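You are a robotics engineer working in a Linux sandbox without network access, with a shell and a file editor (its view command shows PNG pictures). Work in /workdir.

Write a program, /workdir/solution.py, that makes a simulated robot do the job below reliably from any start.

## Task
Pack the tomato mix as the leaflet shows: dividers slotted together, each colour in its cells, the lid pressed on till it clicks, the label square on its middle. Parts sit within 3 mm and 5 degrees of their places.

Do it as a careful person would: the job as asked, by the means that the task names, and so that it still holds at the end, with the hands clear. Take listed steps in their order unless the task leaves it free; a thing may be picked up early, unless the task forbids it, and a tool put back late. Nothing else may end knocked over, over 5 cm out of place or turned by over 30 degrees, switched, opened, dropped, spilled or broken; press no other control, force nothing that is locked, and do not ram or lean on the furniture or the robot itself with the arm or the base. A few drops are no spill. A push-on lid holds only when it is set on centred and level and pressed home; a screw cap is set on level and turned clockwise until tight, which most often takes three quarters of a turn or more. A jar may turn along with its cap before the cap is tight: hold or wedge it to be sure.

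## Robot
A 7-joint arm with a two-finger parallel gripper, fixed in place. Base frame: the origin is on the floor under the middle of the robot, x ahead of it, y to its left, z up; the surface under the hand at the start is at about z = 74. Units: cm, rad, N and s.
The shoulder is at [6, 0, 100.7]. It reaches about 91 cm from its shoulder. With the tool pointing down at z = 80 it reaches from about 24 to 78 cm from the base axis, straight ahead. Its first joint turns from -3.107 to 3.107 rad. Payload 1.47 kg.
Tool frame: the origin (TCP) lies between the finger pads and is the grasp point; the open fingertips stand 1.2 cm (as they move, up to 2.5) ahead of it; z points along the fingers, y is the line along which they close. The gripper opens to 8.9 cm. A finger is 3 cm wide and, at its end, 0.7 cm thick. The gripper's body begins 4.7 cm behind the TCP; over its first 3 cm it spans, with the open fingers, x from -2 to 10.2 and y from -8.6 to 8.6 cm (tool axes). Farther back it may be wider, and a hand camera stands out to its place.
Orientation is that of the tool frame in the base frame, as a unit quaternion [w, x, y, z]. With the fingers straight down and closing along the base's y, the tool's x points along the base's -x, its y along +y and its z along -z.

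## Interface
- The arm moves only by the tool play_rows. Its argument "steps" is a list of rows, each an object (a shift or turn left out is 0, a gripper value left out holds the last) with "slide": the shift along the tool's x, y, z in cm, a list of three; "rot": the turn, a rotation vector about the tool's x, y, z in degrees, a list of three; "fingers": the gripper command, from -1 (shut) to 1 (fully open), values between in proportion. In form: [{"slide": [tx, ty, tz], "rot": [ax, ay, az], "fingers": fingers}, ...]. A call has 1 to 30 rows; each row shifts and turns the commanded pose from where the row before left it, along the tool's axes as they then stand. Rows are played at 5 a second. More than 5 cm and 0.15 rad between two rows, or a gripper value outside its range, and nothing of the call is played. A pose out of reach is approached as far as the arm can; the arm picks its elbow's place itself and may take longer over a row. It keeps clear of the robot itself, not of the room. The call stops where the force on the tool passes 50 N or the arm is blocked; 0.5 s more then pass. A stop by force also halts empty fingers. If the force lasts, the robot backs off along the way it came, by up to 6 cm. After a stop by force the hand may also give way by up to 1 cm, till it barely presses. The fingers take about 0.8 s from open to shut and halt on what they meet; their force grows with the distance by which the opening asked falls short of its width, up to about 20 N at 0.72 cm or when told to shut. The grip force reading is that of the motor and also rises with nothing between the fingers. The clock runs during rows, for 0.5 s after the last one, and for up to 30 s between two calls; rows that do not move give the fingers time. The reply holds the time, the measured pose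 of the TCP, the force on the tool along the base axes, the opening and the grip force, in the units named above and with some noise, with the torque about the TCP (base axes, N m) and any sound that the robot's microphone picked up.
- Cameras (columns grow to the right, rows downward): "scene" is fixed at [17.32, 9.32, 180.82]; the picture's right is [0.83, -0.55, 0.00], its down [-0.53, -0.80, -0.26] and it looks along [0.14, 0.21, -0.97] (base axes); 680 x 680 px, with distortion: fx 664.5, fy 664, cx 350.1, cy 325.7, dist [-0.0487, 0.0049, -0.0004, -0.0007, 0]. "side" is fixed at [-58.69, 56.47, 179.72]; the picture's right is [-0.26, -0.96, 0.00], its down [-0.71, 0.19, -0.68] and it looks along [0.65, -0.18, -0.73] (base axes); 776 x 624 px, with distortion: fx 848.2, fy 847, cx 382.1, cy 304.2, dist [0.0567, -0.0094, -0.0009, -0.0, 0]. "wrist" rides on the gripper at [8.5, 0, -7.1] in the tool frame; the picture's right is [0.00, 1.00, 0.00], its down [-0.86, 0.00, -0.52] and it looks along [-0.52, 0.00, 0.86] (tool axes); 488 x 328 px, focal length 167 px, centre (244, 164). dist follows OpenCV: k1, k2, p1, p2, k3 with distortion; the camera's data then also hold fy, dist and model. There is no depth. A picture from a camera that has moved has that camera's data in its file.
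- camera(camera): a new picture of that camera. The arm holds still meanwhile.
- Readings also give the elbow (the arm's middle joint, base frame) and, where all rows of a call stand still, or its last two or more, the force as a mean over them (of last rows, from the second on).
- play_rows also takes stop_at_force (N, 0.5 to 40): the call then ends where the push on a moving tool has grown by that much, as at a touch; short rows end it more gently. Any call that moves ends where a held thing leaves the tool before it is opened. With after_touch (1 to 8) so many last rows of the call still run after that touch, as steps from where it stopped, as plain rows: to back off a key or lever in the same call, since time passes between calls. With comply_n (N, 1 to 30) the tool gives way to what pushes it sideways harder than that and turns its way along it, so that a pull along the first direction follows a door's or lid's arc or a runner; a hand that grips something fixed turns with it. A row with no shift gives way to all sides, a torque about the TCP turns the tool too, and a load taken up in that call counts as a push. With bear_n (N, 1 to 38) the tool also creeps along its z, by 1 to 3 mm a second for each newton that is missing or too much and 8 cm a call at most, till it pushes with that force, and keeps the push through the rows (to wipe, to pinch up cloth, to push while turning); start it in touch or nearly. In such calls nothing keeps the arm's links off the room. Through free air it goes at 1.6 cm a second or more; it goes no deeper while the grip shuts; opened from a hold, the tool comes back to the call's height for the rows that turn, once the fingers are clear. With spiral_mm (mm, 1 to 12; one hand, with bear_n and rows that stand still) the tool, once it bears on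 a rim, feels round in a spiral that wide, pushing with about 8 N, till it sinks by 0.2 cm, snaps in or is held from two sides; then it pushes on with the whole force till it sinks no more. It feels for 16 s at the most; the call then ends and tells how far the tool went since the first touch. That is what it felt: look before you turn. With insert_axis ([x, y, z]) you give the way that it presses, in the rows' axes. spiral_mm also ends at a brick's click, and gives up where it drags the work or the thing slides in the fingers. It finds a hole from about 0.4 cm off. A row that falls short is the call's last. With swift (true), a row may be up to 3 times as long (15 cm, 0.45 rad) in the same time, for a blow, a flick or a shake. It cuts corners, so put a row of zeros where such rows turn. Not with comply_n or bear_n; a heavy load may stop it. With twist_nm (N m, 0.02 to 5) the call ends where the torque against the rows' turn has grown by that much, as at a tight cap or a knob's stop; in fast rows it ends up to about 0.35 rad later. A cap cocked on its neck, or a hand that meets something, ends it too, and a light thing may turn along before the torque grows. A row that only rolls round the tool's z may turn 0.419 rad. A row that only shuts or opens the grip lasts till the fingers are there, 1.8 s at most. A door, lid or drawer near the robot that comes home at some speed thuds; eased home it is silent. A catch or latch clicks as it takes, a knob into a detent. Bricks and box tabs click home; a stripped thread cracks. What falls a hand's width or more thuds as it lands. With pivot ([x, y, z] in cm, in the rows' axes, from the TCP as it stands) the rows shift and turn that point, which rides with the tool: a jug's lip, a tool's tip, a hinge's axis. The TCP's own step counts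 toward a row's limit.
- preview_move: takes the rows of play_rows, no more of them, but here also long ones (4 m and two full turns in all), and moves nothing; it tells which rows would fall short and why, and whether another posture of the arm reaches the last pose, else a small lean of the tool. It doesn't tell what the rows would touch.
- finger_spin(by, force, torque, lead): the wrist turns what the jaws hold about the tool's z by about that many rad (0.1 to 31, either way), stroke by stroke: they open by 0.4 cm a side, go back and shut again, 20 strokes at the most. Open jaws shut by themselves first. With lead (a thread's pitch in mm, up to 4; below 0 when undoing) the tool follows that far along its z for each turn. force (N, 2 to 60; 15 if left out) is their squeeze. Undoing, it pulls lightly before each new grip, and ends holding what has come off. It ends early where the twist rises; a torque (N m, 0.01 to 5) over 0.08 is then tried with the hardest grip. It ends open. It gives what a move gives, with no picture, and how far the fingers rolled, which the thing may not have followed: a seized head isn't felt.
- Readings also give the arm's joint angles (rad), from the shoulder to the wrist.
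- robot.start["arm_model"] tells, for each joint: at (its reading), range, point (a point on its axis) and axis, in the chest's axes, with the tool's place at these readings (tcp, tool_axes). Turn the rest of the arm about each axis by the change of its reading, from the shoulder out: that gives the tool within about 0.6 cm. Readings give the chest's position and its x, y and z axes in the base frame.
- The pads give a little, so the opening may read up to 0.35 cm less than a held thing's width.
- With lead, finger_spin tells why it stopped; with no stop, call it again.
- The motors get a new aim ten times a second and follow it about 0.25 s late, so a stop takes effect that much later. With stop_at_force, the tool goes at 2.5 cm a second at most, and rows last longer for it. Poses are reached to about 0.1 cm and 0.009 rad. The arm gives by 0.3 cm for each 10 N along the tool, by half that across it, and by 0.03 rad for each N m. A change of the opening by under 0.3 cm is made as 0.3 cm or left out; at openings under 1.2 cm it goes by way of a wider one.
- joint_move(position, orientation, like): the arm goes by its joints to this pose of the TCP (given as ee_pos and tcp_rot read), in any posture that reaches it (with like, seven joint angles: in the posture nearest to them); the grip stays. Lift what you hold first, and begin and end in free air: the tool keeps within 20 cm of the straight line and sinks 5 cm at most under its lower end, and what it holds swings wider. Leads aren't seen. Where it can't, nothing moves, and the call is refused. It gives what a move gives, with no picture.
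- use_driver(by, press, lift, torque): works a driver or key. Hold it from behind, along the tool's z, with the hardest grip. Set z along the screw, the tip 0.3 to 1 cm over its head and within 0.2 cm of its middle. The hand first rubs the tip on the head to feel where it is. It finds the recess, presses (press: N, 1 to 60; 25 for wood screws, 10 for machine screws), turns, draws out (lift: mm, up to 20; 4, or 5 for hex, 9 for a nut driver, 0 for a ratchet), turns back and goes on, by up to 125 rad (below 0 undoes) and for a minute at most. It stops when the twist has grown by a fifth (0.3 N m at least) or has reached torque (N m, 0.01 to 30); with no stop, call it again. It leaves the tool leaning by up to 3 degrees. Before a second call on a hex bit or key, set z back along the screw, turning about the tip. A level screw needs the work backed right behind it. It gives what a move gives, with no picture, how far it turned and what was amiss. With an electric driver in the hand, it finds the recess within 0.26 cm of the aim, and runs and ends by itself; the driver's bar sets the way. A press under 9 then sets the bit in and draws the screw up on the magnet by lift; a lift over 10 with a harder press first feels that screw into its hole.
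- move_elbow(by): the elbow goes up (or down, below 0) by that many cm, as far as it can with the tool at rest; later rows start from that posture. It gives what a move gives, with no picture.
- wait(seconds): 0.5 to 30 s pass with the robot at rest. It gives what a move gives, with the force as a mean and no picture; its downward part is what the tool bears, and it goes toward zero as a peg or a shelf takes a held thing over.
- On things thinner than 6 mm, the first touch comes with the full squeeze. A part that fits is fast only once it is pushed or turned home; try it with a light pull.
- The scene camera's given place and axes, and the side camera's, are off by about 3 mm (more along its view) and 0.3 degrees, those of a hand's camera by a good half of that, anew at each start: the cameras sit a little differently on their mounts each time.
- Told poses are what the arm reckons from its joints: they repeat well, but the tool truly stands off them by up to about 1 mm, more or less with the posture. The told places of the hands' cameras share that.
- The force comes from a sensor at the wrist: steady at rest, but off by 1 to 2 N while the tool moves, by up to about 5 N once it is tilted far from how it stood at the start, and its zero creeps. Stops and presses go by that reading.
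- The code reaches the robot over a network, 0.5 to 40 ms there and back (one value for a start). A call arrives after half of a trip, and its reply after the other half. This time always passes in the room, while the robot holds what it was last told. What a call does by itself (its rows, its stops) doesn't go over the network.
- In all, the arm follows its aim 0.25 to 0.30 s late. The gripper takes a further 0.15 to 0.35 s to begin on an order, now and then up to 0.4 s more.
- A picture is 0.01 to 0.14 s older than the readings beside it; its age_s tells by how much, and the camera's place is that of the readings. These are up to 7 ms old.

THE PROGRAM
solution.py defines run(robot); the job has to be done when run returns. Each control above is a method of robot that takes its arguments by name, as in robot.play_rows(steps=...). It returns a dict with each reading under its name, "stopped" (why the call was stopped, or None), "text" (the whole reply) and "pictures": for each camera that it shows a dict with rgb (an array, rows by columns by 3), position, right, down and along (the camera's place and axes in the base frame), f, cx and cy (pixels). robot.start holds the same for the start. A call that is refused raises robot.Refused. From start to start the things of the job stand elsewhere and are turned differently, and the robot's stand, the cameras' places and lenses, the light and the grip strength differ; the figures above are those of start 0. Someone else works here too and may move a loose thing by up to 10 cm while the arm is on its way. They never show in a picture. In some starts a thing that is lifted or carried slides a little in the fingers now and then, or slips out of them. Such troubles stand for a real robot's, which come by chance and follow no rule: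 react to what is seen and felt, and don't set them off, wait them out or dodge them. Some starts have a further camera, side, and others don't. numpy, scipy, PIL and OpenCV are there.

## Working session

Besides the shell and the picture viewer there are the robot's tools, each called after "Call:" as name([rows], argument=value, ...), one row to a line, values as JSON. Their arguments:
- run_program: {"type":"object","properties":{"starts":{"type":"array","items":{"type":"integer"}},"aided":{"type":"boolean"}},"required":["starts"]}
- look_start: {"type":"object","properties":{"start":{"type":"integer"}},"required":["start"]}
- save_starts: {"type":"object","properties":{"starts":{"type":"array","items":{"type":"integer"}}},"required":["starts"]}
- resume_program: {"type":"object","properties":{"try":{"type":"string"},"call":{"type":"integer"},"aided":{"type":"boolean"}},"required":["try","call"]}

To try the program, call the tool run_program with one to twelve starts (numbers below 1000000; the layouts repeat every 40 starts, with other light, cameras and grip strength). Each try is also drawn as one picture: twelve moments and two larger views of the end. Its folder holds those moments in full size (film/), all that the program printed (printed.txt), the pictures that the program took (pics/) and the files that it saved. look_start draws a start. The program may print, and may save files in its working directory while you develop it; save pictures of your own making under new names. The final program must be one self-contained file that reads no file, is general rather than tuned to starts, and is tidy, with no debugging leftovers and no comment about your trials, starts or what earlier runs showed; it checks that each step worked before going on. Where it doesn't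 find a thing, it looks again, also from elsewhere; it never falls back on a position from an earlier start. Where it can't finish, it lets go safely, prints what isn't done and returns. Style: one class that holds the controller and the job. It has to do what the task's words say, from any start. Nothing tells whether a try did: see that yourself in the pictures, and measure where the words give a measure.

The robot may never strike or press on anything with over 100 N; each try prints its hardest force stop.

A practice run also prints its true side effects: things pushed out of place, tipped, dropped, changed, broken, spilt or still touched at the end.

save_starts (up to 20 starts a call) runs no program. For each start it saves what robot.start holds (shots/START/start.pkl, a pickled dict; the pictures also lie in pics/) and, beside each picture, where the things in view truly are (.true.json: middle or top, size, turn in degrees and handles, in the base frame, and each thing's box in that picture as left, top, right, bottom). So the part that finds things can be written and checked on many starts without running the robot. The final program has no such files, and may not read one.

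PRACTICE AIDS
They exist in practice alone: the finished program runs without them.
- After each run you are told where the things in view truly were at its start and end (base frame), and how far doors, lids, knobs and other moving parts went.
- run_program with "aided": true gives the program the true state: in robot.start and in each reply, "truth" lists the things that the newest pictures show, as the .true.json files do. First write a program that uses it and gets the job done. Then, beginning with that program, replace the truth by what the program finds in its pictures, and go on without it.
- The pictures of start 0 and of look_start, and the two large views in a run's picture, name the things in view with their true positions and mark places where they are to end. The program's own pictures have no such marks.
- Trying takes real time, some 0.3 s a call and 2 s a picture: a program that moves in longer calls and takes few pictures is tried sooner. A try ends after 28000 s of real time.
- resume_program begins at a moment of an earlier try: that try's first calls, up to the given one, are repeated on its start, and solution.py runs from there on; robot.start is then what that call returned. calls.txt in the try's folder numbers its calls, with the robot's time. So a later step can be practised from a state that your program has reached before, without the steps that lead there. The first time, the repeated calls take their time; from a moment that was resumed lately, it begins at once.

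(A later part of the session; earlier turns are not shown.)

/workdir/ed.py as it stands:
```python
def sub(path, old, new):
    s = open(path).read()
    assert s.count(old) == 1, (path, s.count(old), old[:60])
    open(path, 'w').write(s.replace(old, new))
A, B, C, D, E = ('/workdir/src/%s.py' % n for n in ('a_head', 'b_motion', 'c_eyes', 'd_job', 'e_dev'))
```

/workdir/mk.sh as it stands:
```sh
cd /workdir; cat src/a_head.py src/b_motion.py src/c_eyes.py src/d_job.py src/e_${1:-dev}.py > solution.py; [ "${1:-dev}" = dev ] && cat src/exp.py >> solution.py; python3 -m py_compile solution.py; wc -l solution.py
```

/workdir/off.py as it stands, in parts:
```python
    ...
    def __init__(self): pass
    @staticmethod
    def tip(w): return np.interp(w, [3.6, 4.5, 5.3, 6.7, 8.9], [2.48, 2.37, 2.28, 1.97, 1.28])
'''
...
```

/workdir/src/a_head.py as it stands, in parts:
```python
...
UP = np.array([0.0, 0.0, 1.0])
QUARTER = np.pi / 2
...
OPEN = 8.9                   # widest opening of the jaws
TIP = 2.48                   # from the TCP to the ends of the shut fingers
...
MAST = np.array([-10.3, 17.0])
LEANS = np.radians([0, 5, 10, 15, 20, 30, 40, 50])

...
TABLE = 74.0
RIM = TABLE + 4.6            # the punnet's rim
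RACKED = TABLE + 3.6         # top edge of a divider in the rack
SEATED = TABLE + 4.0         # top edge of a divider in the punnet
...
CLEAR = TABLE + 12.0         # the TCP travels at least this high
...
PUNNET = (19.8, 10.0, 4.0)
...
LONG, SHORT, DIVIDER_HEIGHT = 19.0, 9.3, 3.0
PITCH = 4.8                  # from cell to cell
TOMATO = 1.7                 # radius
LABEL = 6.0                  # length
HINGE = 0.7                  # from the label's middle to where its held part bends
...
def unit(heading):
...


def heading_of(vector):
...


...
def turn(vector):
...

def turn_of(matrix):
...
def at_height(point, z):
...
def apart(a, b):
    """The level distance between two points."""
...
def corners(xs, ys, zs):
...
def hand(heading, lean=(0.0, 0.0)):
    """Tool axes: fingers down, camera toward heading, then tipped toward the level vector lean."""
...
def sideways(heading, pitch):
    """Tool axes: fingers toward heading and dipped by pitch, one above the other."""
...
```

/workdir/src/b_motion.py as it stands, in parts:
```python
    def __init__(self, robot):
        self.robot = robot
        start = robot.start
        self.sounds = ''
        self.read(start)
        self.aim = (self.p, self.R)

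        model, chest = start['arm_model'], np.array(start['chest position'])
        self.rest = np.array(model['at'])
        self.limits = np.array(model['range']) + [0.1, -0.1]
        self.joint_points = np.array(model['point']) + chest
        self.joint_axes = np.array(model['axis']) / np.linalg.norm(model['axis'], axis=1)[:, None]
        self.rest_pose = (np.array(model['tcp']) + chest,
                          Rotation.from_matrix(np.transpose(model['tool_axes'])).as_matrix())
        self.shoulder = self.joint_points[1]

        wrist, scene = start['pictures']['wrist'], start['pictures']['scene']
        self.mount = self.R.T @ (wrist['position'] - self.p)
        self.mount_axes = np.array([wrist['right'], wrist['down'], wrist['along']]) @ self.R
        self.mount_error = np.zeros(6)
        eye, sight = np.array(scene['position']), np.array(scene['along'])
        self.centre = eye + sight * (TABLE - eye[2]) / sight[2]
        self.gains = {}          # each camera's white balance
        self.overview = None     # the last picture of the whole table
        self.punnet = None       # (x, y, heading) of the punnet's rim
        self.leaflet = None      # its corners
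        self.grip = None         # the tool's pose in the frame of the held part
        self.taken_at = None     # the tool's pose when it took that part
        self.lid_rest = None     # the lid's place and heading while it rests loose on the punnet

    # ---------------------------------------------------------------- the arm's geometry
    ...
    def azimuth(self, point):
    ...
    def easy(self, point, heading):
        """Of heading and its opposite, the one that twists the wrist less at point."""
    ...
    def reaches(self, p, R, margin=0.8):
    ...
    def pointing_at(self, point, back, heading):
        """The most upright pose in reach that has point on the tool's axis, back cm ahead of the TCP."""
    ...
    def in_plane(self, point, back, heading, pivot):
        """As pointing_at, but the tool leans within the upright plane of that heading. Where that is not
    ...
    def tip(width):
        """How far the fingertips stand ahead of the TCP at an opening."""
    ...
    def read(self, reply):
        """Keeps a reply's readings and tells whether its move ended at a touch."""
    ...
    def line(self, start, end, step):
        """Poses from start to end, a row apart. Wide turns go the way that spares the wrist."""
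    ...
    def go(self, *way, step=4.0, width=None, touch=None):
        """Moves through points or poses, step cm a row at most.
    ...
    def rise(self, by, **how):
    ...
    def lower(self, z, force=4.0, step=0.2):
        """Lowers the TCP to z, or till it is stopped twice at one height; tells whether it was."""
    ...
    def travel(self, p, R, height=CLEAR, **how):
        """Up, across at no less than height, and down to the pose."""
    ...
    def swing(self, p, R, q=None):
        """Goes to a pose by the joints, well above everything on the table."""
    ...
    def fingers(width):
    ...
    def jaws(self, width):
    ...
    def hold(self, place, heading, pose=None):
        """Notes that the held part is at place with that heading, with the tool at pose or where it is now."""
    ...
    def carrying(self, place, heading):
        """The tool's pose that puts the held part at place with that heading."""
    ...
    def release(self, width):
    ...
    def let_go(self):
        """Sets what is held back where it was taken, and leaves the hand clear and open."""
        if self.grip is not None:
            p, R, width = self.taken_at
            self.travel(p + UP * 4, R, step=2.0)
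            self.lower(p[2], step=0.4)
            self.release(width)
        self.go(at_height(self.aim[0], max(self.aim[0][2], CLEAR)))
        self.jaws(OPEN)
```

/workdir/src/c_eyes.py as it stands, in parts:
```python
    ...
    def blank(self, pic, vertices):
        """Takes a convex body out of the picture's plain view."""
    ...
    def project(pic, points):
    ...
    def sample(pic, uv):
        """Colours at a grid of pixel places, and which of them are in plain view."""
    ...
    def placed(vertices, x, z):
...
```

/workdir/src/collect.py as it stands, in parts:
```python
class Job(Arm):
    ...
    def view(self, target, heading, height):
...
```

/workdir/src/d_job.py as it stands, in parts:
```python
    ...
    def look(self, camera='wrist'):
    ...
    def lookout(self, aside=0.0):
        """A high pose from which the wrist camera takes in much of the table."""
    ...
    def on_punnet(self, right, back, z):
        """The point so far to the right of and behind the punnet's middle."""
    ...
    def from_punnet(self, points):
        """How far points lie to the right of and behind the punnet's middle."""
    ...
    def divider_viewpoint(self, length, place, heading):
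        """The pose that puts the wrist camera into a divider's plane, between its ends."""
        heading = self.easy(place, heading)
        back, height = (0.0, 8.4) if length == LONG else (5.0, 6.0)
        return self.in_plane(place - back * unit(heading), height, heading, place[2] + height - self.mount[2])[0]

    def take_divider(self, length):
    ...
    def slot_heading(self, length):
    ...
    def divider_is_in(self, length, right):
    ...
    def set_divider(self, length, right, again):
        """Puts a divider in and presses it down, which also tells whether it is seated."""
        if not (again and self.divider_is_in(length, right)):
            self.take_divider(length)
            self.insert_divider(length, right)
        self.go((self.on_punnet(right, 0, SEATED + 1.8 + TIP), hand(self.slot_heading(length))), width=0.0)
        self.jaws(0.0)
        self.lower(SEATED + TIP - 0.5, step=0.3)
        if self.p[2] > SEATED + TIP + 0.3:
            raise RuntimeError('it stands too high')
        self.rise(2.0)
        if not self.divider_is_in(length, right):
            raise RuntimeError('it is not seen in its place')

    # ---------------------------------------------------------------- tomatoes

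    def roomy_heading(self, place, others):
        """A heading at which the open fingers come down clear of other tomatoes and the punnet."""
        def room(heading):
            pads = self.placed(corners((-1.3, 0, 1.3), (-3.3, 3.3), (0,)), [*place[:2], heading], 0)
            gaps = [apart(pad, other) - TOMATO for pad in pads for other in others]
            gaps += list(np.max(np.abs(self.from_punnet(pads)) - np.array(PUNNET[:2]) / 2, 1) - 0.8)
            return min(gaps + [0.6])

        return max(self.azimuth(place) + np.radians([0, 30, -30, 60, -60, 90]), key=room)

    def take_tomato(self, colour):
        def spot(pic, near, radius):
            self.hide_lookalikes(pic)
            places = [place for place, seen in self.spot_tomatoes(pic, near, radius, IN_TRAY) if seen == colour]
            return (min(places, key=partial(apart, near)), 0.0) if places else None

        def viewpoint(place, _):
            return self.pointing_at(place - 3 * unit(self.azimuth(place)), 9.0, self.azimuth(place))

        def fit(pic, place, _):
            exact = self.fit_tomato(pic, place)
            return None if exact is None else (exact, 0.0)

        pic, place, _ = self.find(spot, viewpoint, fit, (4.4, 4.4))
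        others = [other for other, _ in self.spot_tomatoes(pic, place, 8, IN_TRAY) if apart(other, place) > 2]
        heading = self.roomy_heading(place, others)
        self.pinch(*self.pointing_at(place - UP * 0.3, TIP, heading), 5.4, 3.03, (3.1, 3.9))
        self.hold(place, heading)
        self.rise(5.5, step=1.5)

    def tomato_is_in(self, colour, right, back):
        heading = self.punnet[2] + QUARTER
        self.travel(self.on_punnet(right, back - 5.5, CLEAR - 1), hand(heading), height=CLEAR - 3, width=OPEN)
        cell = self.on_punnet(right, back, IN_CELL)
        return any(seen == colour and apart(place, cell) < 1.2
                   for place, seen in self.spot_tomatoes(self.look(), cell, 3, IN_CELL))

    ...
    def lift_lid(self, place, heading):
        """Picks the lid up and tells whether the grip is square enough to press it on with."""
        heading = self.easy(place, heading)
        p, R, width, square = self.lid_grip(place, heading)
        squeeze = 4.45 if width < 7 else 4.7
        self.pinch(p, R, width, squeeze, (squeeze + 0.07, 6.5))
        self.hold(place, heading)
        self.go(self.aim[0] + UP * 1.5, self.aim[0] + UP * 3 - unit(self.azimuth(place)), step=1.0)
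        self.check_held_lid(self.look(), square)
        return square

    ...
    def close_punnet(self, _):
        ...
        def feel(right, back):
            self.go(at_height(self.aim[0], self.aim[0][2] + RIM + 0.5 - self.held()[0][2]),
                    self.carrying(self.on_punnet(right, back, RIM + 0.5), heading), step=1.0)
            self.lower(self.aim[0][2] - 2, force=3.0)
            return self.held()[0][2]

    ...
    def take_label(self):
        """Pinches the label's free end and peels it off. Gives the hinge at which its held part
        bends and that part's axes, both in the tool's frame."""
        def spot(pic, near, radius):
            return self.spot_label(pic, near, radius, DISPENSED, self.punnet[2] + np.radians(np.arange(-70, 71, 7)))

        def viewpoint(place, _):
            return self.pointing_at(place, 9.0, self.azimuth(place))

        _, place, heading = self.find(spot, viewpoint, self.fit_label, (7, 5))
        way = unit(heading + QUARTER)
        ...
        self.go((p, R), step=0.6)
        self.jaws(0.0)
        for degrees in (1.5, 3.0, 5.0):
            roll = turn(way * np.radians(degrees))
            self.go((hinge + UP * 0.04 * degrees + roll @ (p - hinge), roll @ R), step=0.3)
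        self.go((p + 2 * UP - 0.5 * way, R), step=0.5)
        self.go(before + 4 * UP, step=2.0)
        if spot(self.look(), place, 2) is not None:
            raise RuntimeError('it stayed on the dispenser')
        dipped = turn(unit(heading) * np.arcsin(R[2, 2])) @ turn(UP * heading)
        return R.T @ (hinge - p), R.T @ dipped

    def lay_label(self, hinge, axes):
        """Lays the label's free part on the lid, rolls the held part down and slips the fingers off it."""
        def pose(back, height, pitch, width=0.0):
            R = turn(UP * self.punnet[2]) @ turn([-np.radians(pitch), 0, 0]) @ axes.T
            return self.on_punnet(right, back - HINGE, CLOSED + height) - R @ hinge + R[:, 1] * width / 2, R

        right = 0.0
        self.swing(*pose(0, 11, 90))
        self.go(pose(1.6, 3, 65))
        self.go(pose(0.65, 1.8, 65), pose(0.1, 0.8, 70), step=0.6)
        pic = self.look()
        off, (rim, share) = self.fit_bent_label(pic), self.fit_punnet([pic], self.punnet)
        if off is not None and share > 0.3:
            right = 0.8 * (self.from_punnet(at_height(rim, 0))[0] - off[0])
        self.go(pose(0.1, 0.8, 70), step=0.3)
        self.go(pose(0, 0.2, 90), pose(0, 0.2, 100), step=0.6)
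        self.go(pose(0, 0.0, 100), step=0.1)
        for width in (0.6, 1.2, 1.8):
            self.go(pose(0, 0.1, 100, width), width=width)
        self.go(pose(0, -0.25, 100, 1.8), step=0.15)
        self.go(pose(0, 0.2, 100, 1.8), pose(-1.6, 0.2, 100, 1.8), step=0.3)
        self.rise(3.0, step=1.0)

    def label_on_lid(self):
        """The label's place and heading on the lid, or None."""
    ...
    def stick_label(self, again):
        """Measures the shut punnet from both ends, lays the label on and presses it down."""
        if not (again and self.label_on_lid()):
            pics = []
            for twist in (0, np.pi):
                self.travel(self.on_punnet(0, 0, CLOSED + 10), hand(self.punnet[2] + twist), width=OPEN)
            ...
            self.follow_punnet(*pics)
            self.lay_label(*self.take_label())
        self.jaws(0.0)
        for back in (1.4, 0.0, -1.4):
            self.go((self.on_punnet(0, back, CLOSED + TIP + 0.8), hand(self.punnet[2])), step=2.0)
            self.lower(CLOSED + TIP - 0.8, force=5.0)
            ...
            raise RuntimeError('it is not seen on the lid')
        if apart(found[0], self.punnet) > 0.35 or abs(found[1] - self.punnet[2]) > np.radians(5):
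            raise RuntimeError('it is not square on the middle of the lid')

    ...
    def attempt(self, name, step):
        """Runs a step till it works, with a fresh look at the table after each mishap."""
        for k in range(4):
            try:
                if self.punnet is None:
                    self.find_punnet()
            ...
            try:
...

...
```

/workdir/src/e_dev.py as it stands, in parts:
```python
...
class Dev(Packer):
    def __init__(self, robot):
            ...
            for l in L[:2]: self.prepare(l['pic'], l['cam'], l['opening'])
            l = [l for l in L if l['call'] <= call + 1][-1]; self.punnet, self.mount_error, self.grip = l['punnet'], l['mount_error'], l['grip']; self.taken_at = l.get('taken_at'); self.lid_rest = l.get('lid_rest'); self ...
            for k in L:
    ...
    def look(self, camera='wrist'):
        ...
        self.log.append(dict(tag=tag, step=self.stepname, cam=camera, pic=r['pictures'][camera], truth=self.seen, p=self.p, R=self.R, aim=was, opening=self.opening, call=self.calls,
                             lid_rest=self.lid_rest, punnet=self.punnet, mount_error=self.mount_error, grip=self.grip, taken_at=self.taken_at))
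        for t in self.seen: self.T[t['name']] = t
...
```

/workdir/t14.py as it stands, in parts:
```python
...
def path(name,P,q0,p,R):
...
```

View /workdir/v/a.png

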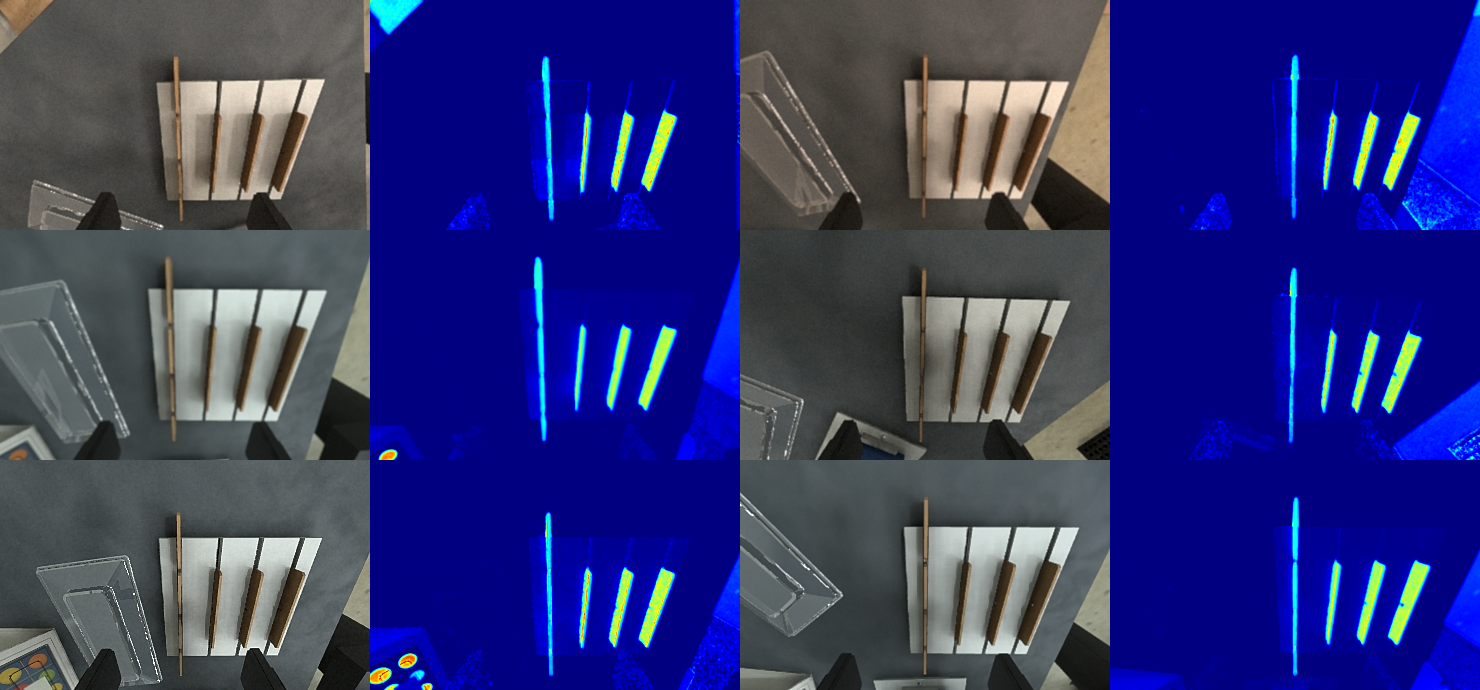

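```bash
cd /workdir && cat > /tmp/e1.py <<'EOF'
import sys,re; sys.path.insert(0,'/workdir')
from ed import *
sub(A,'''PITCH = 4.8                  # from cell to cell
''','''PITCH = 4.8                  # from cell to cell
RACK_PITCH = 4.0             # from slot to slot
''')
sub(B,'''        self.lid_rest = None     #''','''        self.left_at = None      # where the part in work last left the fingers
        self.slot = None         # place and heading of the last divider taken from the rack
        self.label = None        # how the label sits in the fingers
        self.lid_rest = None     #''')
sub(B,'''            self.grip = None
            raise RuntimeError('it slipped''','''            self.grip, self.label, self.left_at = None, None, self.p
            raise RuntimeError('it slipped''')
sub(B,'''        self.grip = None
        self.jaws(width)

''','''        self.grip, self.left_at = None, self.p
        self.jaws(width)

''')
sub(B,'''        """Sets what is held back where it was taken, and leaves the hand clear and open."""''',
'''        """Sets what is held back where it was taken, and raises the hand. A label stays in the fingers."""''')
sub(B,'''        self.go(at_height(self.aim[0], max(self.aim[0][2], CLEAR)))
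        self.jaws(OPEN)
''','''        self.go(at_height(self.aim[0], max(self.aim[0][2], CLEAR)))
        if self.label is None:
            self.jaws(OPEN)
        self.swing(*self.lookout())
''')
sub(C,'''    @staticmethod
    def colour_of(rgb):''','''    def card_cover(self, pics, middles, axes, length):
        """For dividers with these middles and axes (along, across, up): how well each covers what shows
        as card, with none round it, and how large it looks. Its pictures need their card layer."""
        half = np.array([length, 0, DIVIDER_HEIGHT]) / 2
        inner = corners(np.linspace(-0.98, 0.98, 12), (0,), (-0.85, -0.3, 0.3, 0.85)) * half
        outer = np.r_[corners(np.linspace(-1, 1, 6), (0,), (-1.3, 1.3)) * half,
                      corners((-half[0] - 0.4, half[0] + 0.4), (0,), (-1, 0, 1))]
        points = middles[:, None] + np.r_[inner, outer] @ axes.transpose(0, 2, 1)
        cover, size = 0.0, 0.0
        for pic in pics:
            uv = np.float32(self.project(pic, points).reshape(len(middles), -1, 2))
            card = cv2.remap(pic.card, uv, None, cv2.INTER_LINEAR)
            sight = middles - pic.origin
            area = np.abs(np.sum(sight * axes[..., 1], 1)) / np.linalg.norm(sight, axis=1) ** 3
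            cover += area * (card[:, :len(inner)].mean(1) - 0.7 * np.maximum(card[:, len(inner):], 0).mean(1))
            size += area
        return cover, size

    def mark_card(self, pics):
        """Adds a layer to the pictures: 1 for card, below 0 for anything else, 0 out of plain view."""
        for pic in pics:
            tint = self.tint(cv2.GaussianBlur(pic.rgb, (0, 0), 0.6))
            pic.card = np.float32(np.clip(np.minimum(tint - 0.1, 0.55 - tint) / 0.05, -0.7, 1) * pic.free)

    def spot_stray_divider(self, pics, near, length):
        """The middle and axes of a divider that lies anyhow near a point: a random search that narrows."""
        random = np.random.default_rng(0)
        middles = at_height(near, TABLE) + random.uniform((-14, -14, 0), (14, 14, 7), (200, 1000, 3))
        layers = [cv2.remap(pic.card, np.float32(self.project(pic, middles).reshape(200, -1, 2)), None,
                            cv2.INTER_NEAREST) for pic in pics]
        middles = np.resize(middles.reshape(-1, 3)[np.argsort(-np.sum(layers, 0).ravel())[:600]], (12000, 3))
        turns = Rotation.from_euler('xyz', random.uniform(-1, 1, (12000, 3)) * [QUARTER, 0.6, QUARTER])
        for scale in np.geomspace(1, 0.03, 24):
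            axes = turns.as_matrix()
            cover, size = self.card_cover(pics, middles, axes, length)
            lowest = middles[:, 2] - np.abs(axes[:, 2]) @ [length / 2, 0.1, DIVIDER_HEIGHT / 2]
            best = np.argsort(size * np.maximum(TABLE - 0.1 - lowest, 0) - cover)[:60]
            found = middles[best[0]], axes[best[0]], cover[best[0]] / size[best[0]]
            parents = np.resize(best, 1200)
            change = scale * random.normal(size=(1200, 6)) * random.uniform(size=(1200, 1))
            change[:60] = 0
            middles = middles[parents] + turns[parents].apply(change[:, :3] * [2, 0.7, 0.7])
            turns = turns[parents] * Rotation.from_rotvec(change[:, 3:] * [0.5, 2 / length, 2 / length])
        return found[:2] if found[2] > 0.4 else None

    def top_edge_up(self, pics, middle, axes, length):
        """Turns a divider's axes so that the last points to its top edge, which its slots tell:
        the long one is slotted from the top, the short ones from the bottom."""
        slots = (-PITCH, 0, PITCH) if length == LONG else (0,)
        gaps = np.zeros(2)
        for pic, slot in product(pics, slots):
            points = middle + corners(slot + np.linspace(-0.8, 0.8, 33), (0,), (-1, -0.6, 0.6, 1)) @ axes.T
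            rgb, seen = self.sample(pic, self.project(pic, points).reshape(33, 4, 2))
            tint = self.tint(rgb).reshape(33, 2, 2).mean(2)
            if seen.all():
                gaps += np.clip(np.minimum(tint[:6].mean(0), tint[-6:].mean(0)) - tint[6:-6].min(0), 0, None)
        return axes if (gaps[1] > gaps[0]) == (length == LONG) else axes * [1, -1, -1]

    @staticmethod
    def colour_of(rgb):''')
sub(D,'''        heading = self.easy(place, heading)
        depth = 1.5 if length == LONG else 1.0
        (p, R), upright = self.in_plane(place - UP * depth, TIP, heading, RACKED - DIVIDER_HEIGHT + 0.4)
''','''        heading = self.easy(place, heading)
        self.slot = (place, heading)
        (p, R), upright = self.in_plane(place - UP * BITE[length], TIP, heading, RACKED - DIVIDER_HEIGHT + 0.4)
''')
sub(A,'''PITCH = 4.8                  # from cell to cell
''','''BITE = {LONG: 1.5, SHORT: 1.0}   # how deep the fingers take a divider
PITCH = 4.8                  # from cell to cell
''')
sub(D,'''        if not (again and self.divider_is_in(length, right)):
            self.take_divider(length)
''','''        if not (again and self.divider_is_in(length, right)):
            if not self.retrieve_divider(length):
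                self.take_divider(length)
''')
sub(D,'''            raise RuntimeError('it is not seen in its place')

''','''            raise RuntimeError('it is not seen in its place')
        self.seated.append((length, right))

    # ---------------------------------------------------------------- a divider that has fallen

    def survey_divider(self, length):
        """Looks from four sides for the divider that left the fingers, and not at the other ones.
        Gives its middle and axes, or None if it is back in its slot or not to be seen."""
        def body(size):
            return corners((-size / 2 - 0.3, size / 2 + 0.3), (-0.3, 0.3), (0.2, -DIVIDER_HEIGHT))

        pics = []
        for twist in QUARTER * np.array([-1.5, -0.5, 0.5, 1.5]):
            near = at_height(self.left_at, TABLE + 2)
            self.travel(*self.pointing_at(near, 12.0, self.azimuth(near) + twist), width=OPEN)
            pics.append(self.look())
        self.mark_card(pics)
        others = [self.placed(body(size), [*self.on_punnet(right, 0, 0)[:2], self.slot_heading(size)], SEATED)
                  for size, right in self.seated]
        place, heading = self.slot
        for k in range(-3, 4):
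            top = place + k * RACK_PITCH * unit(heading + QUARTER)
            cover, size = self.card_cover(pics, (top - UP * DIVIDER_HEIGHT / 2)[None], turn(UP * heading)[None],
                                          SHORT if k else length)
            if cover > 0.35 * size and k == 0:
                return None
            if cover > 0.35 * size:
                others.append(self.placed(body(SHORT), [*top[:2], heading], RACKED))
        for pic, other in product(pics, others):
            self.blank(pic, other)
        self.mark_card(pics)
        found = self.spot_stray_divider(pics, self.left_at, length)
        return found and (found[0], self.top_edge_up(pics, *found, length))

    def pinch_stray(self, middle, R, length, flat):
        """Pinches a fallen divider by its edges or its faces, wherever along it the fingers have room.
        Gives how far from its middle that is along the tool's x, or None."""
        width, squeeze, holds = (4.0, 2.7, (2.8, 3.3)) if flat else (1.8, 0.0, (0.1, 0.6))
        beyond = 0.35 if flat else 1.2 - DIVIDER_HEIGHT / 2
        rising = 1 if R[2, 0] > 0 else -1
        for along in rising * (length / 2 - 0.6) * np.array([0, 0.3, -0.3, 0.6, -0.6, 0.95, -0.95]):
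            p = middle + R[:, 0] * along - R[:, 2] * (self.tip(width) - beyond)
            self.travel(p - R[:, 2] * 4.5, R, height=RIM + 5, width=width)
            self.jaws(width)
            if self.go(p, step=0.25, touch=3.0):
                self.go(self.aim[0] - R[:, 2] * 0.08)
            if (p - self.p) @ R[:, 2] < 0.65 and holds[0] < self.jaws(squeeze) < holds[1]:
                self.taken_at = (self.aim[0], R, width)
                self.hold(middle, 0.0)
                self.rise(5.0, step=1.0)
                return along
            self.go(p - R[:, 2] * 4.5, width=width)
        return None

    def drag_clear(self, middle, axes):
        """Slides a flat divider sideways under the fingertips, away from the nearest wall."""
        offset = middle - self.on_punnet(0, 0, middle[2])
        inside = np.all(np.abs(self.from_punnet(middle)) < np.array(PUNNET[:2]) / 2)
        way = unit(heading_of(axes[:, 2])) * np.sign(axes[:, 2] @ offset) * (-1 if inside else 1)
        self.travel(middle + UP * (TIP + 4.5), hand(self.easy(middle, heading_of(axes[:, 0]))), width=0.0)
        self.jaws(0.0)
        self.lower(middle[2] + TIP - 1.0, force=3.0)
        self.go(self.aim[0] + 1.8 * way, step=0.3, touch=6.0)
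        self.rise(5.0)

    def scoop_corner(self):
        """A corner of the punnet that the hand can come at sideways: its point, and the heading into it."""
        for back, right in product((-1, 1), (1, -1)):
            apex = self.on_punnet(right * PUNNET[0] / 2, back * PUNNET[1] / 2, RIM)
            heading = self.punnet[2] + np.arctan2(-back, -right)
            if all(self.reaches(apex - unit(heading) * out + UP * up, sideways(heading, SCOOP))
                   for out, up in ((2, 1), (6, 6))):
                return apex, heading
        raise RuntimeError('no corner of the punnet is in reach')

    def scoop_divider(self, edge, heading):
        """Slips a finger under the top edge of a divider that lies level, tips it up and takes it by its faces."""
        R = sideways(heading, SCOOP)
        under = R[:, 1] * -np.sign(R[2, 1])

        def pose(inward, up, width=2.0):
            return edge + unit(heading) * inward + UP * up - R[:, 2] * TIP - under * width / 2, R

        self.travel(*pose(-2.0, 1.0), width=2.0)
        self.go(pose(-0.8, -0.95), pose(0.6, -0.95), step=0.5)
        self.go(pose(0.6, -0.5), pose(0.7, 0.15), pose(1.0, 0.85), pose(1.35, 1.2), step=0.25)
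        for width in (1.3, 0.0):
            self.go(pose(1.35, 1.2, max(width, 0.4)), width=width)
        self.rise(3.0, step=1.0)
        if not 0.1 < self.opening < 0.6:
            raise RuntimeError('the fingers missed it')

    def stand_divider(self, length, along):
        """Stands the divider on the table before the punnet and takes it anew, level and by its middle."""
        top = self.on_punnet(0, -PUNNET[1] / 2 - 5, TABLE + DIVIDER_HEIGHT)
        heading = self.easy(top, self.punnet[2])
        p, R = top + UP * (TIP - BITE[length]), hand(heading)
        self.taken_at = (p, R, 1.4)
        self.travel(p + unit(heading) * along + UP * 2.5, R, step=2.0)
        self.lower(p[2] - 0.8)
        self.release(1.3)
        self.go(p, step=0.5)
        if not 0.1 < self.jaws(0.0) < 0.6:
            raise RuntimeError('the fingers missed it')
        self.hold(top, heading)
        self.rise(5.0, step=1.5)

    def retrieve_divider(self, length):
        """Takes up a divider that has fallen, and tells whether there was one. One that lies flat is taken
        by its edges and laid over a corner of the punnet, where a finger gets under it."""
        found = None if self.left_at is None else self.survey_divider(length)
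        if found is not None and apart(found[0], self.left_at) > 4:
            self.left_at = found[0]
            found = self.survey_divider(length)
        if found is None:
            return False
        middle, axes = found
        self.left_at = middle
        flat = abs(axes[2, 1]) > abs(axes[2, 2])
        down = axes[:, 1 if flat else 2] * -np.sign(axes[2, 1 if flat else 2])
        x = axes[:, 0] * np.sign(axes[:, 0] @ unit(self.azimuth(middle)))
        R = np.column_stack([x, np.cross(down, x), down])
        along = self.pinch_stray(middle, R, length, flat)
        if along is None:
            if flat:
                self.drag_clear(middle, axes)
            raise RuntimeError('the fingers find no room round it')
        if flat:
            apex, inward = self.scoop_corner()
            edge = apex - 0.8 * unit(inward)
            R = hand(inward - QUARTER * np.sign(R[:, 1] @ axes[:, 2]))
            self.travel(edge + unit(inward) * DIVIDER_HEIGHT / 2 + R[:, 0] * along + UP * (TIP + 1.5), R, step=2.0)
            self.lower(RIM + TIP - 0.45, force=2.5)
            self.release(3.8)
            self.rise(3.0, step=1.0)
            self.scoop_divider(edge, inward)
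            self.hold(edge, 0.0)
            along = 0.0
        elif axes[2, 2] < 0:
            spot = self.on_punnet(0, -PUNNET[1] / 2 - 5, TABLE + 1.8)
            R = sideways(self.punnet[2], QUARTER / 2) if length == SHORT else hand(self.punnet[2], 0.7 * unit(self.punnet[2] + QUARTER))
            self.travel(spot - R[:, 2] * TIP, R, step=2.0)
            self.release(1.8)
            raise RuntimeError('it was upside down')
        self.stand_divider(length, along)
        return True

''')
sub(A,'''LEANS = np''','''SCOOP = np.radians(40)       # dip of the fingers when they get under a flat divider
LEANS = np''')
sub(B,'''        self.label = None        #''','''        self.seated = []         # length and place of each divider in the punnet
        self.label = None        #''')
# lid guard
sub(D,'''            self.lower(self.aim[0][2] - 2, force=3.0)
            return''','''            if not self.lower(self.aim[0][2] - 2, force=3.0):
                self.release(6.8)
                raise RuntimeError('it is not in the fingers')
            return''')
sub(D,'(squeeze + 0.07, 6.5)','(squeeze + 0.03, 6.5)')
# label state
sub(D,'''        """Pinches the label's free end and peels it off. Gives the hinge at which its held part
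        bends and that part's axes, both in the tool's frame."""''','''        """Pinches the label's free end and peels it off. Notes the hinge at which its held part
        bends and that part's axes, both in the tool's frame."""''')
sub(D,'''        self.jaws(0.0)
        for degrees in''','''        self.jaws(0.0)
        dipped = turn(unit(heading) * np.arcsin(R[2, 2])) @ turn(UP * heading)
        self.label = R.T @ (hinge - p), R.T @ dipped
        for degrees in''')
sub(D,'''            raise RuntimeError('it stayed on the dispenser')
        dipped = turn(unit(heading) * np.arcsin(R[2, 2])) @ turn(UP * heading)
        return R.T @ (hinge - p), R.T @ dipped
''','''            self.label = None
            raise RuntimeError('it stayed on the dispenser')
''')
sub(D,'''        for width in (0.6, 1.2, 1.8):
''','''        self.label = None
        for width in (0.6, 1.2, 1.8):
''')
sub(D,'''        if not (again and self.label_on_lid()):
''','''        if self.label is None and not (again and self.label_on_lid()):
''')
sub(D,'''            self.lay_label(*self.take_label())
''','''            self.take_label()
        if self.label is not None:
            self.lay_label(*self.label)
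''')
sub(D,'> 0.35 or abs(found[1]','> 0.4 or abs(found[1]')
sub(D,'''        for k in range(4):
            try:
                if self.punnet''','''        self.left_at = None
        for k in range(7):
            try:
                if self.punnet''')
sub(E,"lid_rest=self.lid_rest,","lid_rest=self.lid_rest, left_at=self.left_at, slot=self.slot, seated=list(self.seated),")
sub(E,"self.lid_rest = l.get('lid_rest');","self.lid_rest = l.get('lid_rest'); self.left_at = l.get('left_at'); self.slot = l.get('slot'); self.seated = l.get('seated', []);")
EOF
python3 /tmp/e1.py; cat > src/exp.py <<'EOF'
RESUME = None
def drop_in_carry(j, goal, f, height=CLEAR, step=3.0):
    way = [at_height(j.aim[0], height)] if j.aim[0][2] < height - .1 else []
    poses = [j.aim]
    for g in way + [(at_height(goal[0], height), goal[1]), goal]:
        poses += j.line(poses[-1], g if isinstance(g, tuple) else (g, poses[-1][1]), step)
    rows = [{'slide': (Ra.T @ (pb - pa)).tolist(), 'rot': np.degrees(turn_of(Ra.T @ Rb)).tolist()} for (pa, Ra), (pb, Rb) in zip(poses, poses[1:])]
    k = max(1, int(round(f * len(rows))))
    rows = rows[:k + 1]; rows[k - 1]['fingers'] = j.fingers(j.opening + 1.2)
    j.read(j.robot.play_rows(steps=rows)); j.aim = (j.p, j.R); j.grip = None; j.left_at = j.p
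    raise RuntimeError('DROP %.2f at %s' % (f, j.from_punnet(j.p).round(0)))
def experiment(j):
    import random; rnd = random.Random(int(j.centre[0] * 1000)); done = set()
    ins, sur = j.insert_divider, j.survey_divider
    def insert(length, right):
        if (length, right) not in done:
            done.add((length, right))
            drop_in_carry(j, j.carrying(j.on_punnet(right, 0, RIM + 4.5), j.slot_heading(length)), rnd.uniform(.15, .9))
        ins(length, right)
    def survey(length):
        f = sur(length); c = [t for l in j.log[-4:] for t in l['truth'] if t['name'] == ('long divider' if length == LONG else 'short divider')]
        t = c and min(c, key=lambda t: apart(t['centre'], f[0] if f else j.left_at))
        print('  survey', len(j.log) - 4, f and (np.r_[j.from_punnet(f[0]), f[0][2]].round(1), 'err', (f[0] - t['centre']).round(1), 'tilt %.0f/%d' % (np.degrees(np.arccos(f[1][2, 2])), t['tilt']), 'slope %.0f' % np.degrees(np.arcsin(f[1][2, 0]))), t and not f and (t['centre'], t['tilt'])); return f
    j.insert_divider, j.survey_divider = insert, survey
    for k, (length, right) in enumerate([(LONG, 0.0), (SHORT, -PITCH), (SHORT, 0.0), (SHORT, PITCH)]):
        if not j.attempt('div%d' % k, partial(j.set_divider, length, right)): break
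EOF
sh mk.sh
```

```text
1564 solution.py
```

Call:
run_program(starts=[0,1,2], aided=true)

```text
start 0: the program ran to its end; ended at 918 s after 550 calls; force stops 0; side effects: none; picture: runs/048_start0/film.png
truly, at the start (base frame, cm): long divider middle [56.3, 10.7, 76.1], turned -56.0 degrees; short divider middle [46.3, 4.0, 76.1], turned -56.0 degrees; short divider middle [49.7, 6.3, 76.1], turned -56.0 degrees; short divider middle [53.0, 8.5, 76.1], turned -56.0 degrees; cocktail tomato middle [20.3, 42.6, 76.0], turned -126.0 degrees; cocktail tomato middle [22.9, 57.6, 76.0], turned -79.0 degrees; cocktail tomato middle [10.8, 41.2, 76.0], turned -32.0 degrees; cocktail tomato middle [24.3, 48.1, 76.0], turned 15.0 degrees; cocktail tomato middle [28.4, 53.6, 76.0], turned 62.0 degrees; cocktail tomato middle [14.8, 46.6, 76.0], turned 109.0 degrees; cocktail tomato middle [18.9, 52.1, 76.0], turned 156.0 degrees; cocktail tomato middle [16.3, 37.1, 76.0], turned -157.0 degrees; tomato label middle [5.4, 62.8, 81.0], turned -64.0 degrees; domed lid middle [69.4, 31.2, 75.0], turned 141.0 degrees; cell punnet middle [37.5, 33.9, 76.6], turned -45.0 degrees; pulp tray middle [19.6, 47.4, 74.7], turned -36.0 degrees
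truly, at the end (base frame, cm): long divider middle [37.7, 33.8, 76.5], turned 135.0 degrees; short divider middle [41.0, 30.4, 76.5], turned 45.0 degrees; short divider middle [34.2, 37.3, 76.5], turned 45.0 degrees; short divider middle [37.6, 33.9, 76.5], turned -135.0 degrees; cocktail tomato middle [20.3, 42.6, 76.0], turned -126.0 degrees; cocktail tomato middle [22.9, 57.6, 76.0], turned -79.0 degrees; cocktail tomato middle [10.8, 41.2, 76.0], turned -32.0 degrees; cocktail tomato middle [24.3, 48.1, 76.0], turned 15.0 degrees; cocktail tomato middle [28.4, 53.6, 76.0], turned 62.0 degrees; cocktail tomato middle [14.8, 46.6, 76.0], turned 109.0 degrees; cocktail tomato middle [18.9, 52.1, 76.0], turned 156.0 degrees; cocktail tomato middle [16.3, 37.1, 76.0], turned -157.0 degrees; tomato label middle [5.4, 62.8, 81.0], turned -64.0 degrees; domed lid middle [69.4, 31.2, 75.0], turned 141.0 degrees; cell punnet middle [37.6, 33.9, 76.6], turned -45.0 degrees; divider rack middle [51.3, 7.3, 74.7], turned -56.0 degrees
ider touch 0.47   stand_divider touch 1.51   held corr -0.05 err [0.07 0.   0.  ] tilt 0 T79.01 T77.96  => (0.00 0.00 z76.5 y0 t0)
div3: DROP 0.38 at [16. -7.]
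   MISHAP at call 503 log 67 [43.4 17.7 86. ] [ 0.4 -0.   0.   2.4 -0.   0.8  0.5]
  survey 68 (array([16.3, -7.8, 75.6]), 'err', array([0. , 0.1, 0.1]), 'tilt 8/0', 'slope -1') False
   stand_divider touch 0.76   held corr 0.03 err [-0.01  0.01 -0.01] tilt 0 T78.98 T77.95  => (0.08 -0.08 z76.5 y0 t0)
t 918.3 calls 550 [0, 87, 316, 489]

start 1: the program ran to its end; ended at 497 s after 293 calls; force stops 0; side effects: none; picture: runs/048_start1/film.png
truly, at the start (base frame, cm): long divider middle [67.1, 12.2, 76.1], turned -53.0 degrees; short divider middle [57.5, 5.0, 76.1], turned -53.0 degrees; short divider middle [60.7, 7.4, 76.1], turned -53.0 degrees; short divider middle [63.9, 9.8, 76.1], turned -53.0 degrees; cocktail tomato middle [30.8, 48.7, 76.0], turned -143.0 degrees; cocktail tomato middle [37.6, 62.3, 76.0], turned -96.0 degrees; cocktail tomato middle [21.3, 50.0, 76.0], turned -49.0 degrees; cocktail tomato middle [36.2, 52.7, 76.0], turned -2.0 degrees; cocktail tomato middle [41.7, 56.8, 76.0], turned 45.0 degrees; cocktail tomato middle [26.7, 54.1, 76.0], turned 92.0 degrees; cocktail tomato middle [32.1, 58.2, 76.0], turned 139.0 degrees; cocktail tomato middle [25.3, 44.6, 76.0], turned -174.0 degrees; tomato label middle [25.7, 73.5, 81.0], turned -53.0 degrees; domed lid middle [78.1, 22.5, 75.0], turned 142.0 degrees; divider rack middle [62.3, 8.6, 74.7], turned -53.0 degrees; cell punnet middle [48.1, 37.5, 76.6], turned -45.0 degrees
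truly, at the end (base frame, cm): long divider middle [48.2, 37.6, 76.5], turned -45.0 degrees; short divider middle [51.6, 34.2, 76.5], turned 45.0 degrees; short divider middle [48.2, 37.6, 76.5], turned 45.0 degrees; short divider middle [44.8, 41.0, 76.5], turned 45.0 degrees; cocktail tomato middle [30.8, 48.7, 76.0], turned -143.0 degrees; cocktail tomato middle [37.6, 62.3, 76.0], turned -96.0 degrees; cocktail tomato middle [21.3, 50.0, 76.0], turned -49.0 degrees; cocktail tomato middle [36.2, 52.7, 76.0], turned -2.0 degrees; cocktail tomato middle [41.7, 56.8, 76.0], turned 45.0 degrees; cocktail tomato middle [26.7, 54.1, 76.0], turned 92.0 degrees; cocktail tomato middle [32.1, 58.2, 76.0], turned 139.0 degrees; cocktail tomato middle [25.3, 44.6, 76.0], turned -174.0 degrees; tomato label middle [25.7, 73.5, 81.0], turned -53.0 degrees; domed lid middle [78.1, 22.5, 75.0], turned 142.0 degrees; cell punnet middle [48.2, 37.6, 76.6], turned -45.0 degrees; divider rack middle [62.3, 8.6, 74.7], turned -53.0 degrees
uch 1.46   held corr -0.01 err [-0.01 -0.1  -0.07] tilt 0 T78.97 T77.95  => (0.00 0.00 z76.5 y0 t0)
div3: DROP 0.40 at [19. -9.]
   MISHAP at call 234 log 34 [55.1 17.5 86. ] [ 0.4  0.3 -0.1  2.   0.   0.9  0.5]
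  survey 35 (array([18.7, -8.5, 74.3]), 'err', array([0. , 0. , 0.2]), 'tilt 91/90', 'slope 1') False
   retrieve_divider touch 0.57   stand_divider touch 1.35   held corr 0.07 err [-0.1  -0.01 -0.06] tilt 0 T79.00 T77.93  => (0.01 -0.02 z76.5 y0 t0)
t 497.0 calls 293 [0, 75, 148, 220]

start 2: the program ran to its end; ended at 496 s after 312 calls; force stops 0; side effects: none; picture: runs/048_start2/film.png
truly, at the start (base frame, cm): long divider middle [55.8, -23.7, 76.1], turned -121.0 degrees; short divider middle [45.5, -17.5, 76.1], turned -121.0 degrees; short divider middle [48.9, -19.6, 76.1], turned -121.0 degrees; short divider middle [52.4, -21.7, 76.1], turned -121.0 degrees; cocktail tomato middle [53.2, 28.9, 76.0], turned -178.0 degrees; cocktail tomato middle [66.5, 36.2, 76.0], turned -131.0 degrees; cocktail tomato middle [46.1, 35.4, 76.0], turned -84.0 degrees; cocktail tomato middle [59.9, 29.2, 76.0], turned -37.0 degrees; cocktail tomato middle [66.7, 29.4, 76.0], turned 10.0 degrees; cocktail tomato middle [52.9, 35.7, 76.0], turned 57.0 degrees; cocktail tomato middle [59.7, 35.9, 76.0], turned 104.0 degrees; cocktail tomato middle [46.4, 28.6, 76.0], turned 151.0 degrees; tomato label middle [45.3, 51.3, 81.0], turned -89.0 degrees; domed lid middle [70.3, -9.5, 75.0], turned 80.0 degrees; narrow label dispenser middle [51.0, 51.3, 77.6], turned -89.0 degrees; pulp tray middle [56.4, 32.4, 74.7], turned -88.0 degrees
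truly, at the end (base frame, cm): long divider middle [55.6, 7.4, 76.5], turned -90.0 degrees; short divider middle [55.6, 7.4, 76.5], turned 180.0 degrees; short divider middle [55.6, 2.5, 76.5], turned 180.0 degrees; short divider middle [55.6, 12.2, 76.5], turned 180.0 degrees; cocktail tomato middle [53.2, 28.9, 76.0], turned -178.0 degrees; cocktail tomato middle [66.5, 36.2, 76.0], turned -131.0 degrees; cocktail tomato middle [46.1, 35.4, 76.0], turned -84.0 degrees; cocktail tomato middle [59.9, 29.2, 76.0], turned -37.0 degrees; cocktail tomato middle [66.7, 29.4, 76.0], turned 10.0 degrees; cocktail tomato middle [52.9, 35.7, 76.0], turned 57.0 degrees; cocktail tomato middle [59.7, 35.9, 76.0], turned 104.0 degrees; cocktail tomato middle [46.4, 28.6, 76.0], turned 151.0 degrees; tomato label middle [45.3, 51.3, 81.0], turned -89.0 degrees; domed lid middle [70.3, -9.5, 75.0], turned 80.0 degrees; cell punnet middle [55.6, 7.4, 76.6], turned -90.0 degrees; divider rack middle [51.0, -20.8, 74.7], turned -122.0 degrees
uch 1.41   held corr 0.01 err [-0.04 -0.   -0.1 ] tilt 0 T79.00 T77.96  => (0.00 0.00 z76.5 y-1 t0)
div3: DROP 0.77 at [ 5. -0.]
   MISHAP at call 226 log 35 [55.5  2.6 86. ] [ 0.6  0.3 -0.5  2.1  0.2  0.8 -0.1]
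  survey 36 (array([ 7.2, -1.1, 78.4]), 'err', array([0.1, 0.1, 0.1]), 'tilt 93/90', 'slope -8') False
   retrieve_divider touch 0.52   stand_divider touch 1.42   held corr 0.04 err [ 0.    0.03 -0.04] tilt 1 T78.98 T77.98  => (0.10 0.01 z76.5 y0 t0)
t 495.8 calls 312 [0, 76, 140, 212]
```

```bash
cd /workdir && cat > o2.sh <<'EOF'
for d in $(ls -d /workdir/runs/${1:-$(ls /workdir/runs | tail -1 | cut -c1-3)}*); do echo "## $(basename $d)"; grep -v '^ *$' $d/printed.txt | sed -E 's/array\(//g; s/\]\)/]/g; s/np.float64//g; s/ +/ /g; s/MISHAP at call ([0-9]+) log ([0-9]+).*/@\1/; s/held corr [-.0-9]+ err/held/; s/, / /g' | tr -d "'" | tr '\n' ' ' | sed -E 's/(div[0-9]|[a-z]+ tomato in row [12]|lid): DROP/\n&/g' | cut -c1-${2:-900}; echo; done
EOF
sh o2.sh
```

```text
## 048_start0

div0: DROP 0.86 at [ 2. -0.]  @28  survey 8 ([ 2.8 -1.7 77.6] err [ 0.  -0.  0.1] tilt 84/79 slope 13) False  retrieve_divider touch 0.34 stand_divider touch 1.97 held [ 0.02 -0.07 0. ] tilt 0 T77.96 T78.00 => (0.07 -0.07 z76.5 y0 t0) 
div1: DROP 0.50 at [10. -3.]  @101  survey 17 ([13.5 -4.8 74.7] err [0.1 0.  0.1] tilt 88/94 slope -6) False  survey 21 ([13.5 -4.8 74.8] err [0.  0.  0.2] tilt 92/94 slope -4) False div1: it slipped out of the fingers  @150  survey 26 ([13.6 -4.8 74.7] err [0.1 0.1 0.1] tilt 91/95 slope -4) False div1: it slipped out of the fingers  @207  survey 31 ([13.5 -4.9 74.8] err [0.1 0.  0.2] tilt 93/95 slope -5) False  survey 35 ([13.5 -4.9 74.8] err [0.  0.  0.2] tilt 94/95 slope -4) False  retrieve_divider touch 0.48div1: the fingers missed it  @268  survey 40 None ([43.4 20.8 74.6] 95)  held [ 0.1 -0.01 0.05] tilt 0 T78.98 T77.95 => (-0.08 0.00 z76.5 y1 t0) 
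div2: DROP 0.16 at [ 22. -12.]  @325  survey 50 ([13.7 -5.2 74.8] err [-0.  -0.1 0.2] tilt 105/95 slope -5) False  survey 54 ([13.6 -5.1 74.8] err [-0.  0.  0.2] tilt 93/95 slope -4) False  drag_clear touch 1.07div2: the fingers find no room round it  @401  survey 59 ([13.9 -5.8 74.7] err [0.  0.1 0.1] tilt 92/95 slope -3) False  retrieve_divider touch 0.47 stand_divider touch 1.51 held [0.07 0. 0. ] tilt 0 T79.01 T77.96 => (0.00 0.00 z76.5 y0 t0) 
div3: DROP 0.38 at [16. -7.]  @503  survey 68 ([16.3 -7.8 75.6] err [0.  0.1 0.1] tilt 8/0 slope -1) False  stand_divider touch 0.76 held [-0.01 0.01 -0.01] tilt 0 T78.98 T77.95 => (0.08 -0.08 z76.5 y0 t0) t 918.3 calls 550 [0 87 316 489] 

## 048_start1

div0: DROP 0.72 at [ 6. -1.]  @28  survey 8 ([ 8.5 -1.3 80.1] err [ 0.1 -0.  0.4] tilt 22/21 slope 21) False  stand_divider touch 1.37 held [-0.02 -0.02 0.33] tilt 0 T78.28 T77.95 => (0.07 -0.07 z76.5 y0 t0) 
div1: DROP 0.21 at [23. -7.]  @89  survey 17 ([24.8 -5.6 75.7] err [0.  0.1 0.1] tilt 89/90 slope -1) False  retrieve_divider touch 0.61 stand_divider touch 1.21 held [-0.05 -0.06 0.04] tilt 0 T79.00 T77.97 => (-0.01 0.01 z76.5 y0 t0) 
div2: DROP 0.48 at [13. -5.]  @162  survey 26 ([13.6 -4.4 74.8] err [ 0.1 -0.  0.2] tilt 86/86 slope -6) False  retrieve_divider touch 0.57 stand_divider touch 1.46 held [-0.01 -0.1 -0.07] tilt 0 T78.97 T77.95 => (0.00 0.00 z76.5 y0 t0) 
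div3: DROP 0.40 at [19. -9.]  @234  survey 35 ([18.7 -8.5 74.3] err [0.  0.  0.2] tilt 91/90 slope 1) False  retrieve_divider touch 0.57 stand_divider touch 1.35 held [-0.1 -0.01 -0.06] tilt 0 T79.00 T77.93 => (0.01 -0.02 z76.5 y0 t0) t 497.0 calls 293 [0 75 148 220] 

## 048_start2

div0: DROP 0.34 at [20. 0.]  @28  survey 8 ([19.4 0.2 76.7] err [ 0.  0.2 -0.1] tilt 8/5 slope -5) False  stand_divider touch 1.19 held [ 0.07 -0.04 -0.03] tilt 0 T78.00 T77.97 => (0.00 0.00 z76.5 y0 t0) 
div1: DROP 0.86 at [-5. 0.]  @93  survey 18 ([-3.2 -0.2 78.3] err [-0.1 0.  0.3] tilt 4/0 slope -4) False  stand_divider touch 1.15 held [-0.11 0. -0.03] tilt 0 T79.01 T77.99 => (0.00 -0.04 z76.5 y0 t0) 
div2: DROP 0.74 at [ 3. -1.]  @154  survey 27 ([ 4.6 -2.3 78.5] err [0.1 0.1 0.1] tilt 90/88 slope -8) False  retrieve_divider touch 0.27 stand_divider touch 1.41 held [-0.04 -0. -0.1 ] tilt 0 T79.00 T77.96 => (0.00 0.00 z76.5 y-1 t0) 
div3: DROP 0.77 at [ 5. -0.]  @226  survey 36 ([ 7.2 -1.1 78.4] err [0.1 0.1 0.1] tilt 93/90 slope -8) False  retrieve_divider touch 0.52 stand_divider touch 1.42 held [ 0. 0.03 -0.04] tilt 1 T78.98 T77.98 => (0.10 0.01 z76.5 y0 t0) t 495.8 calls 312 [0 76 140 212] 
```

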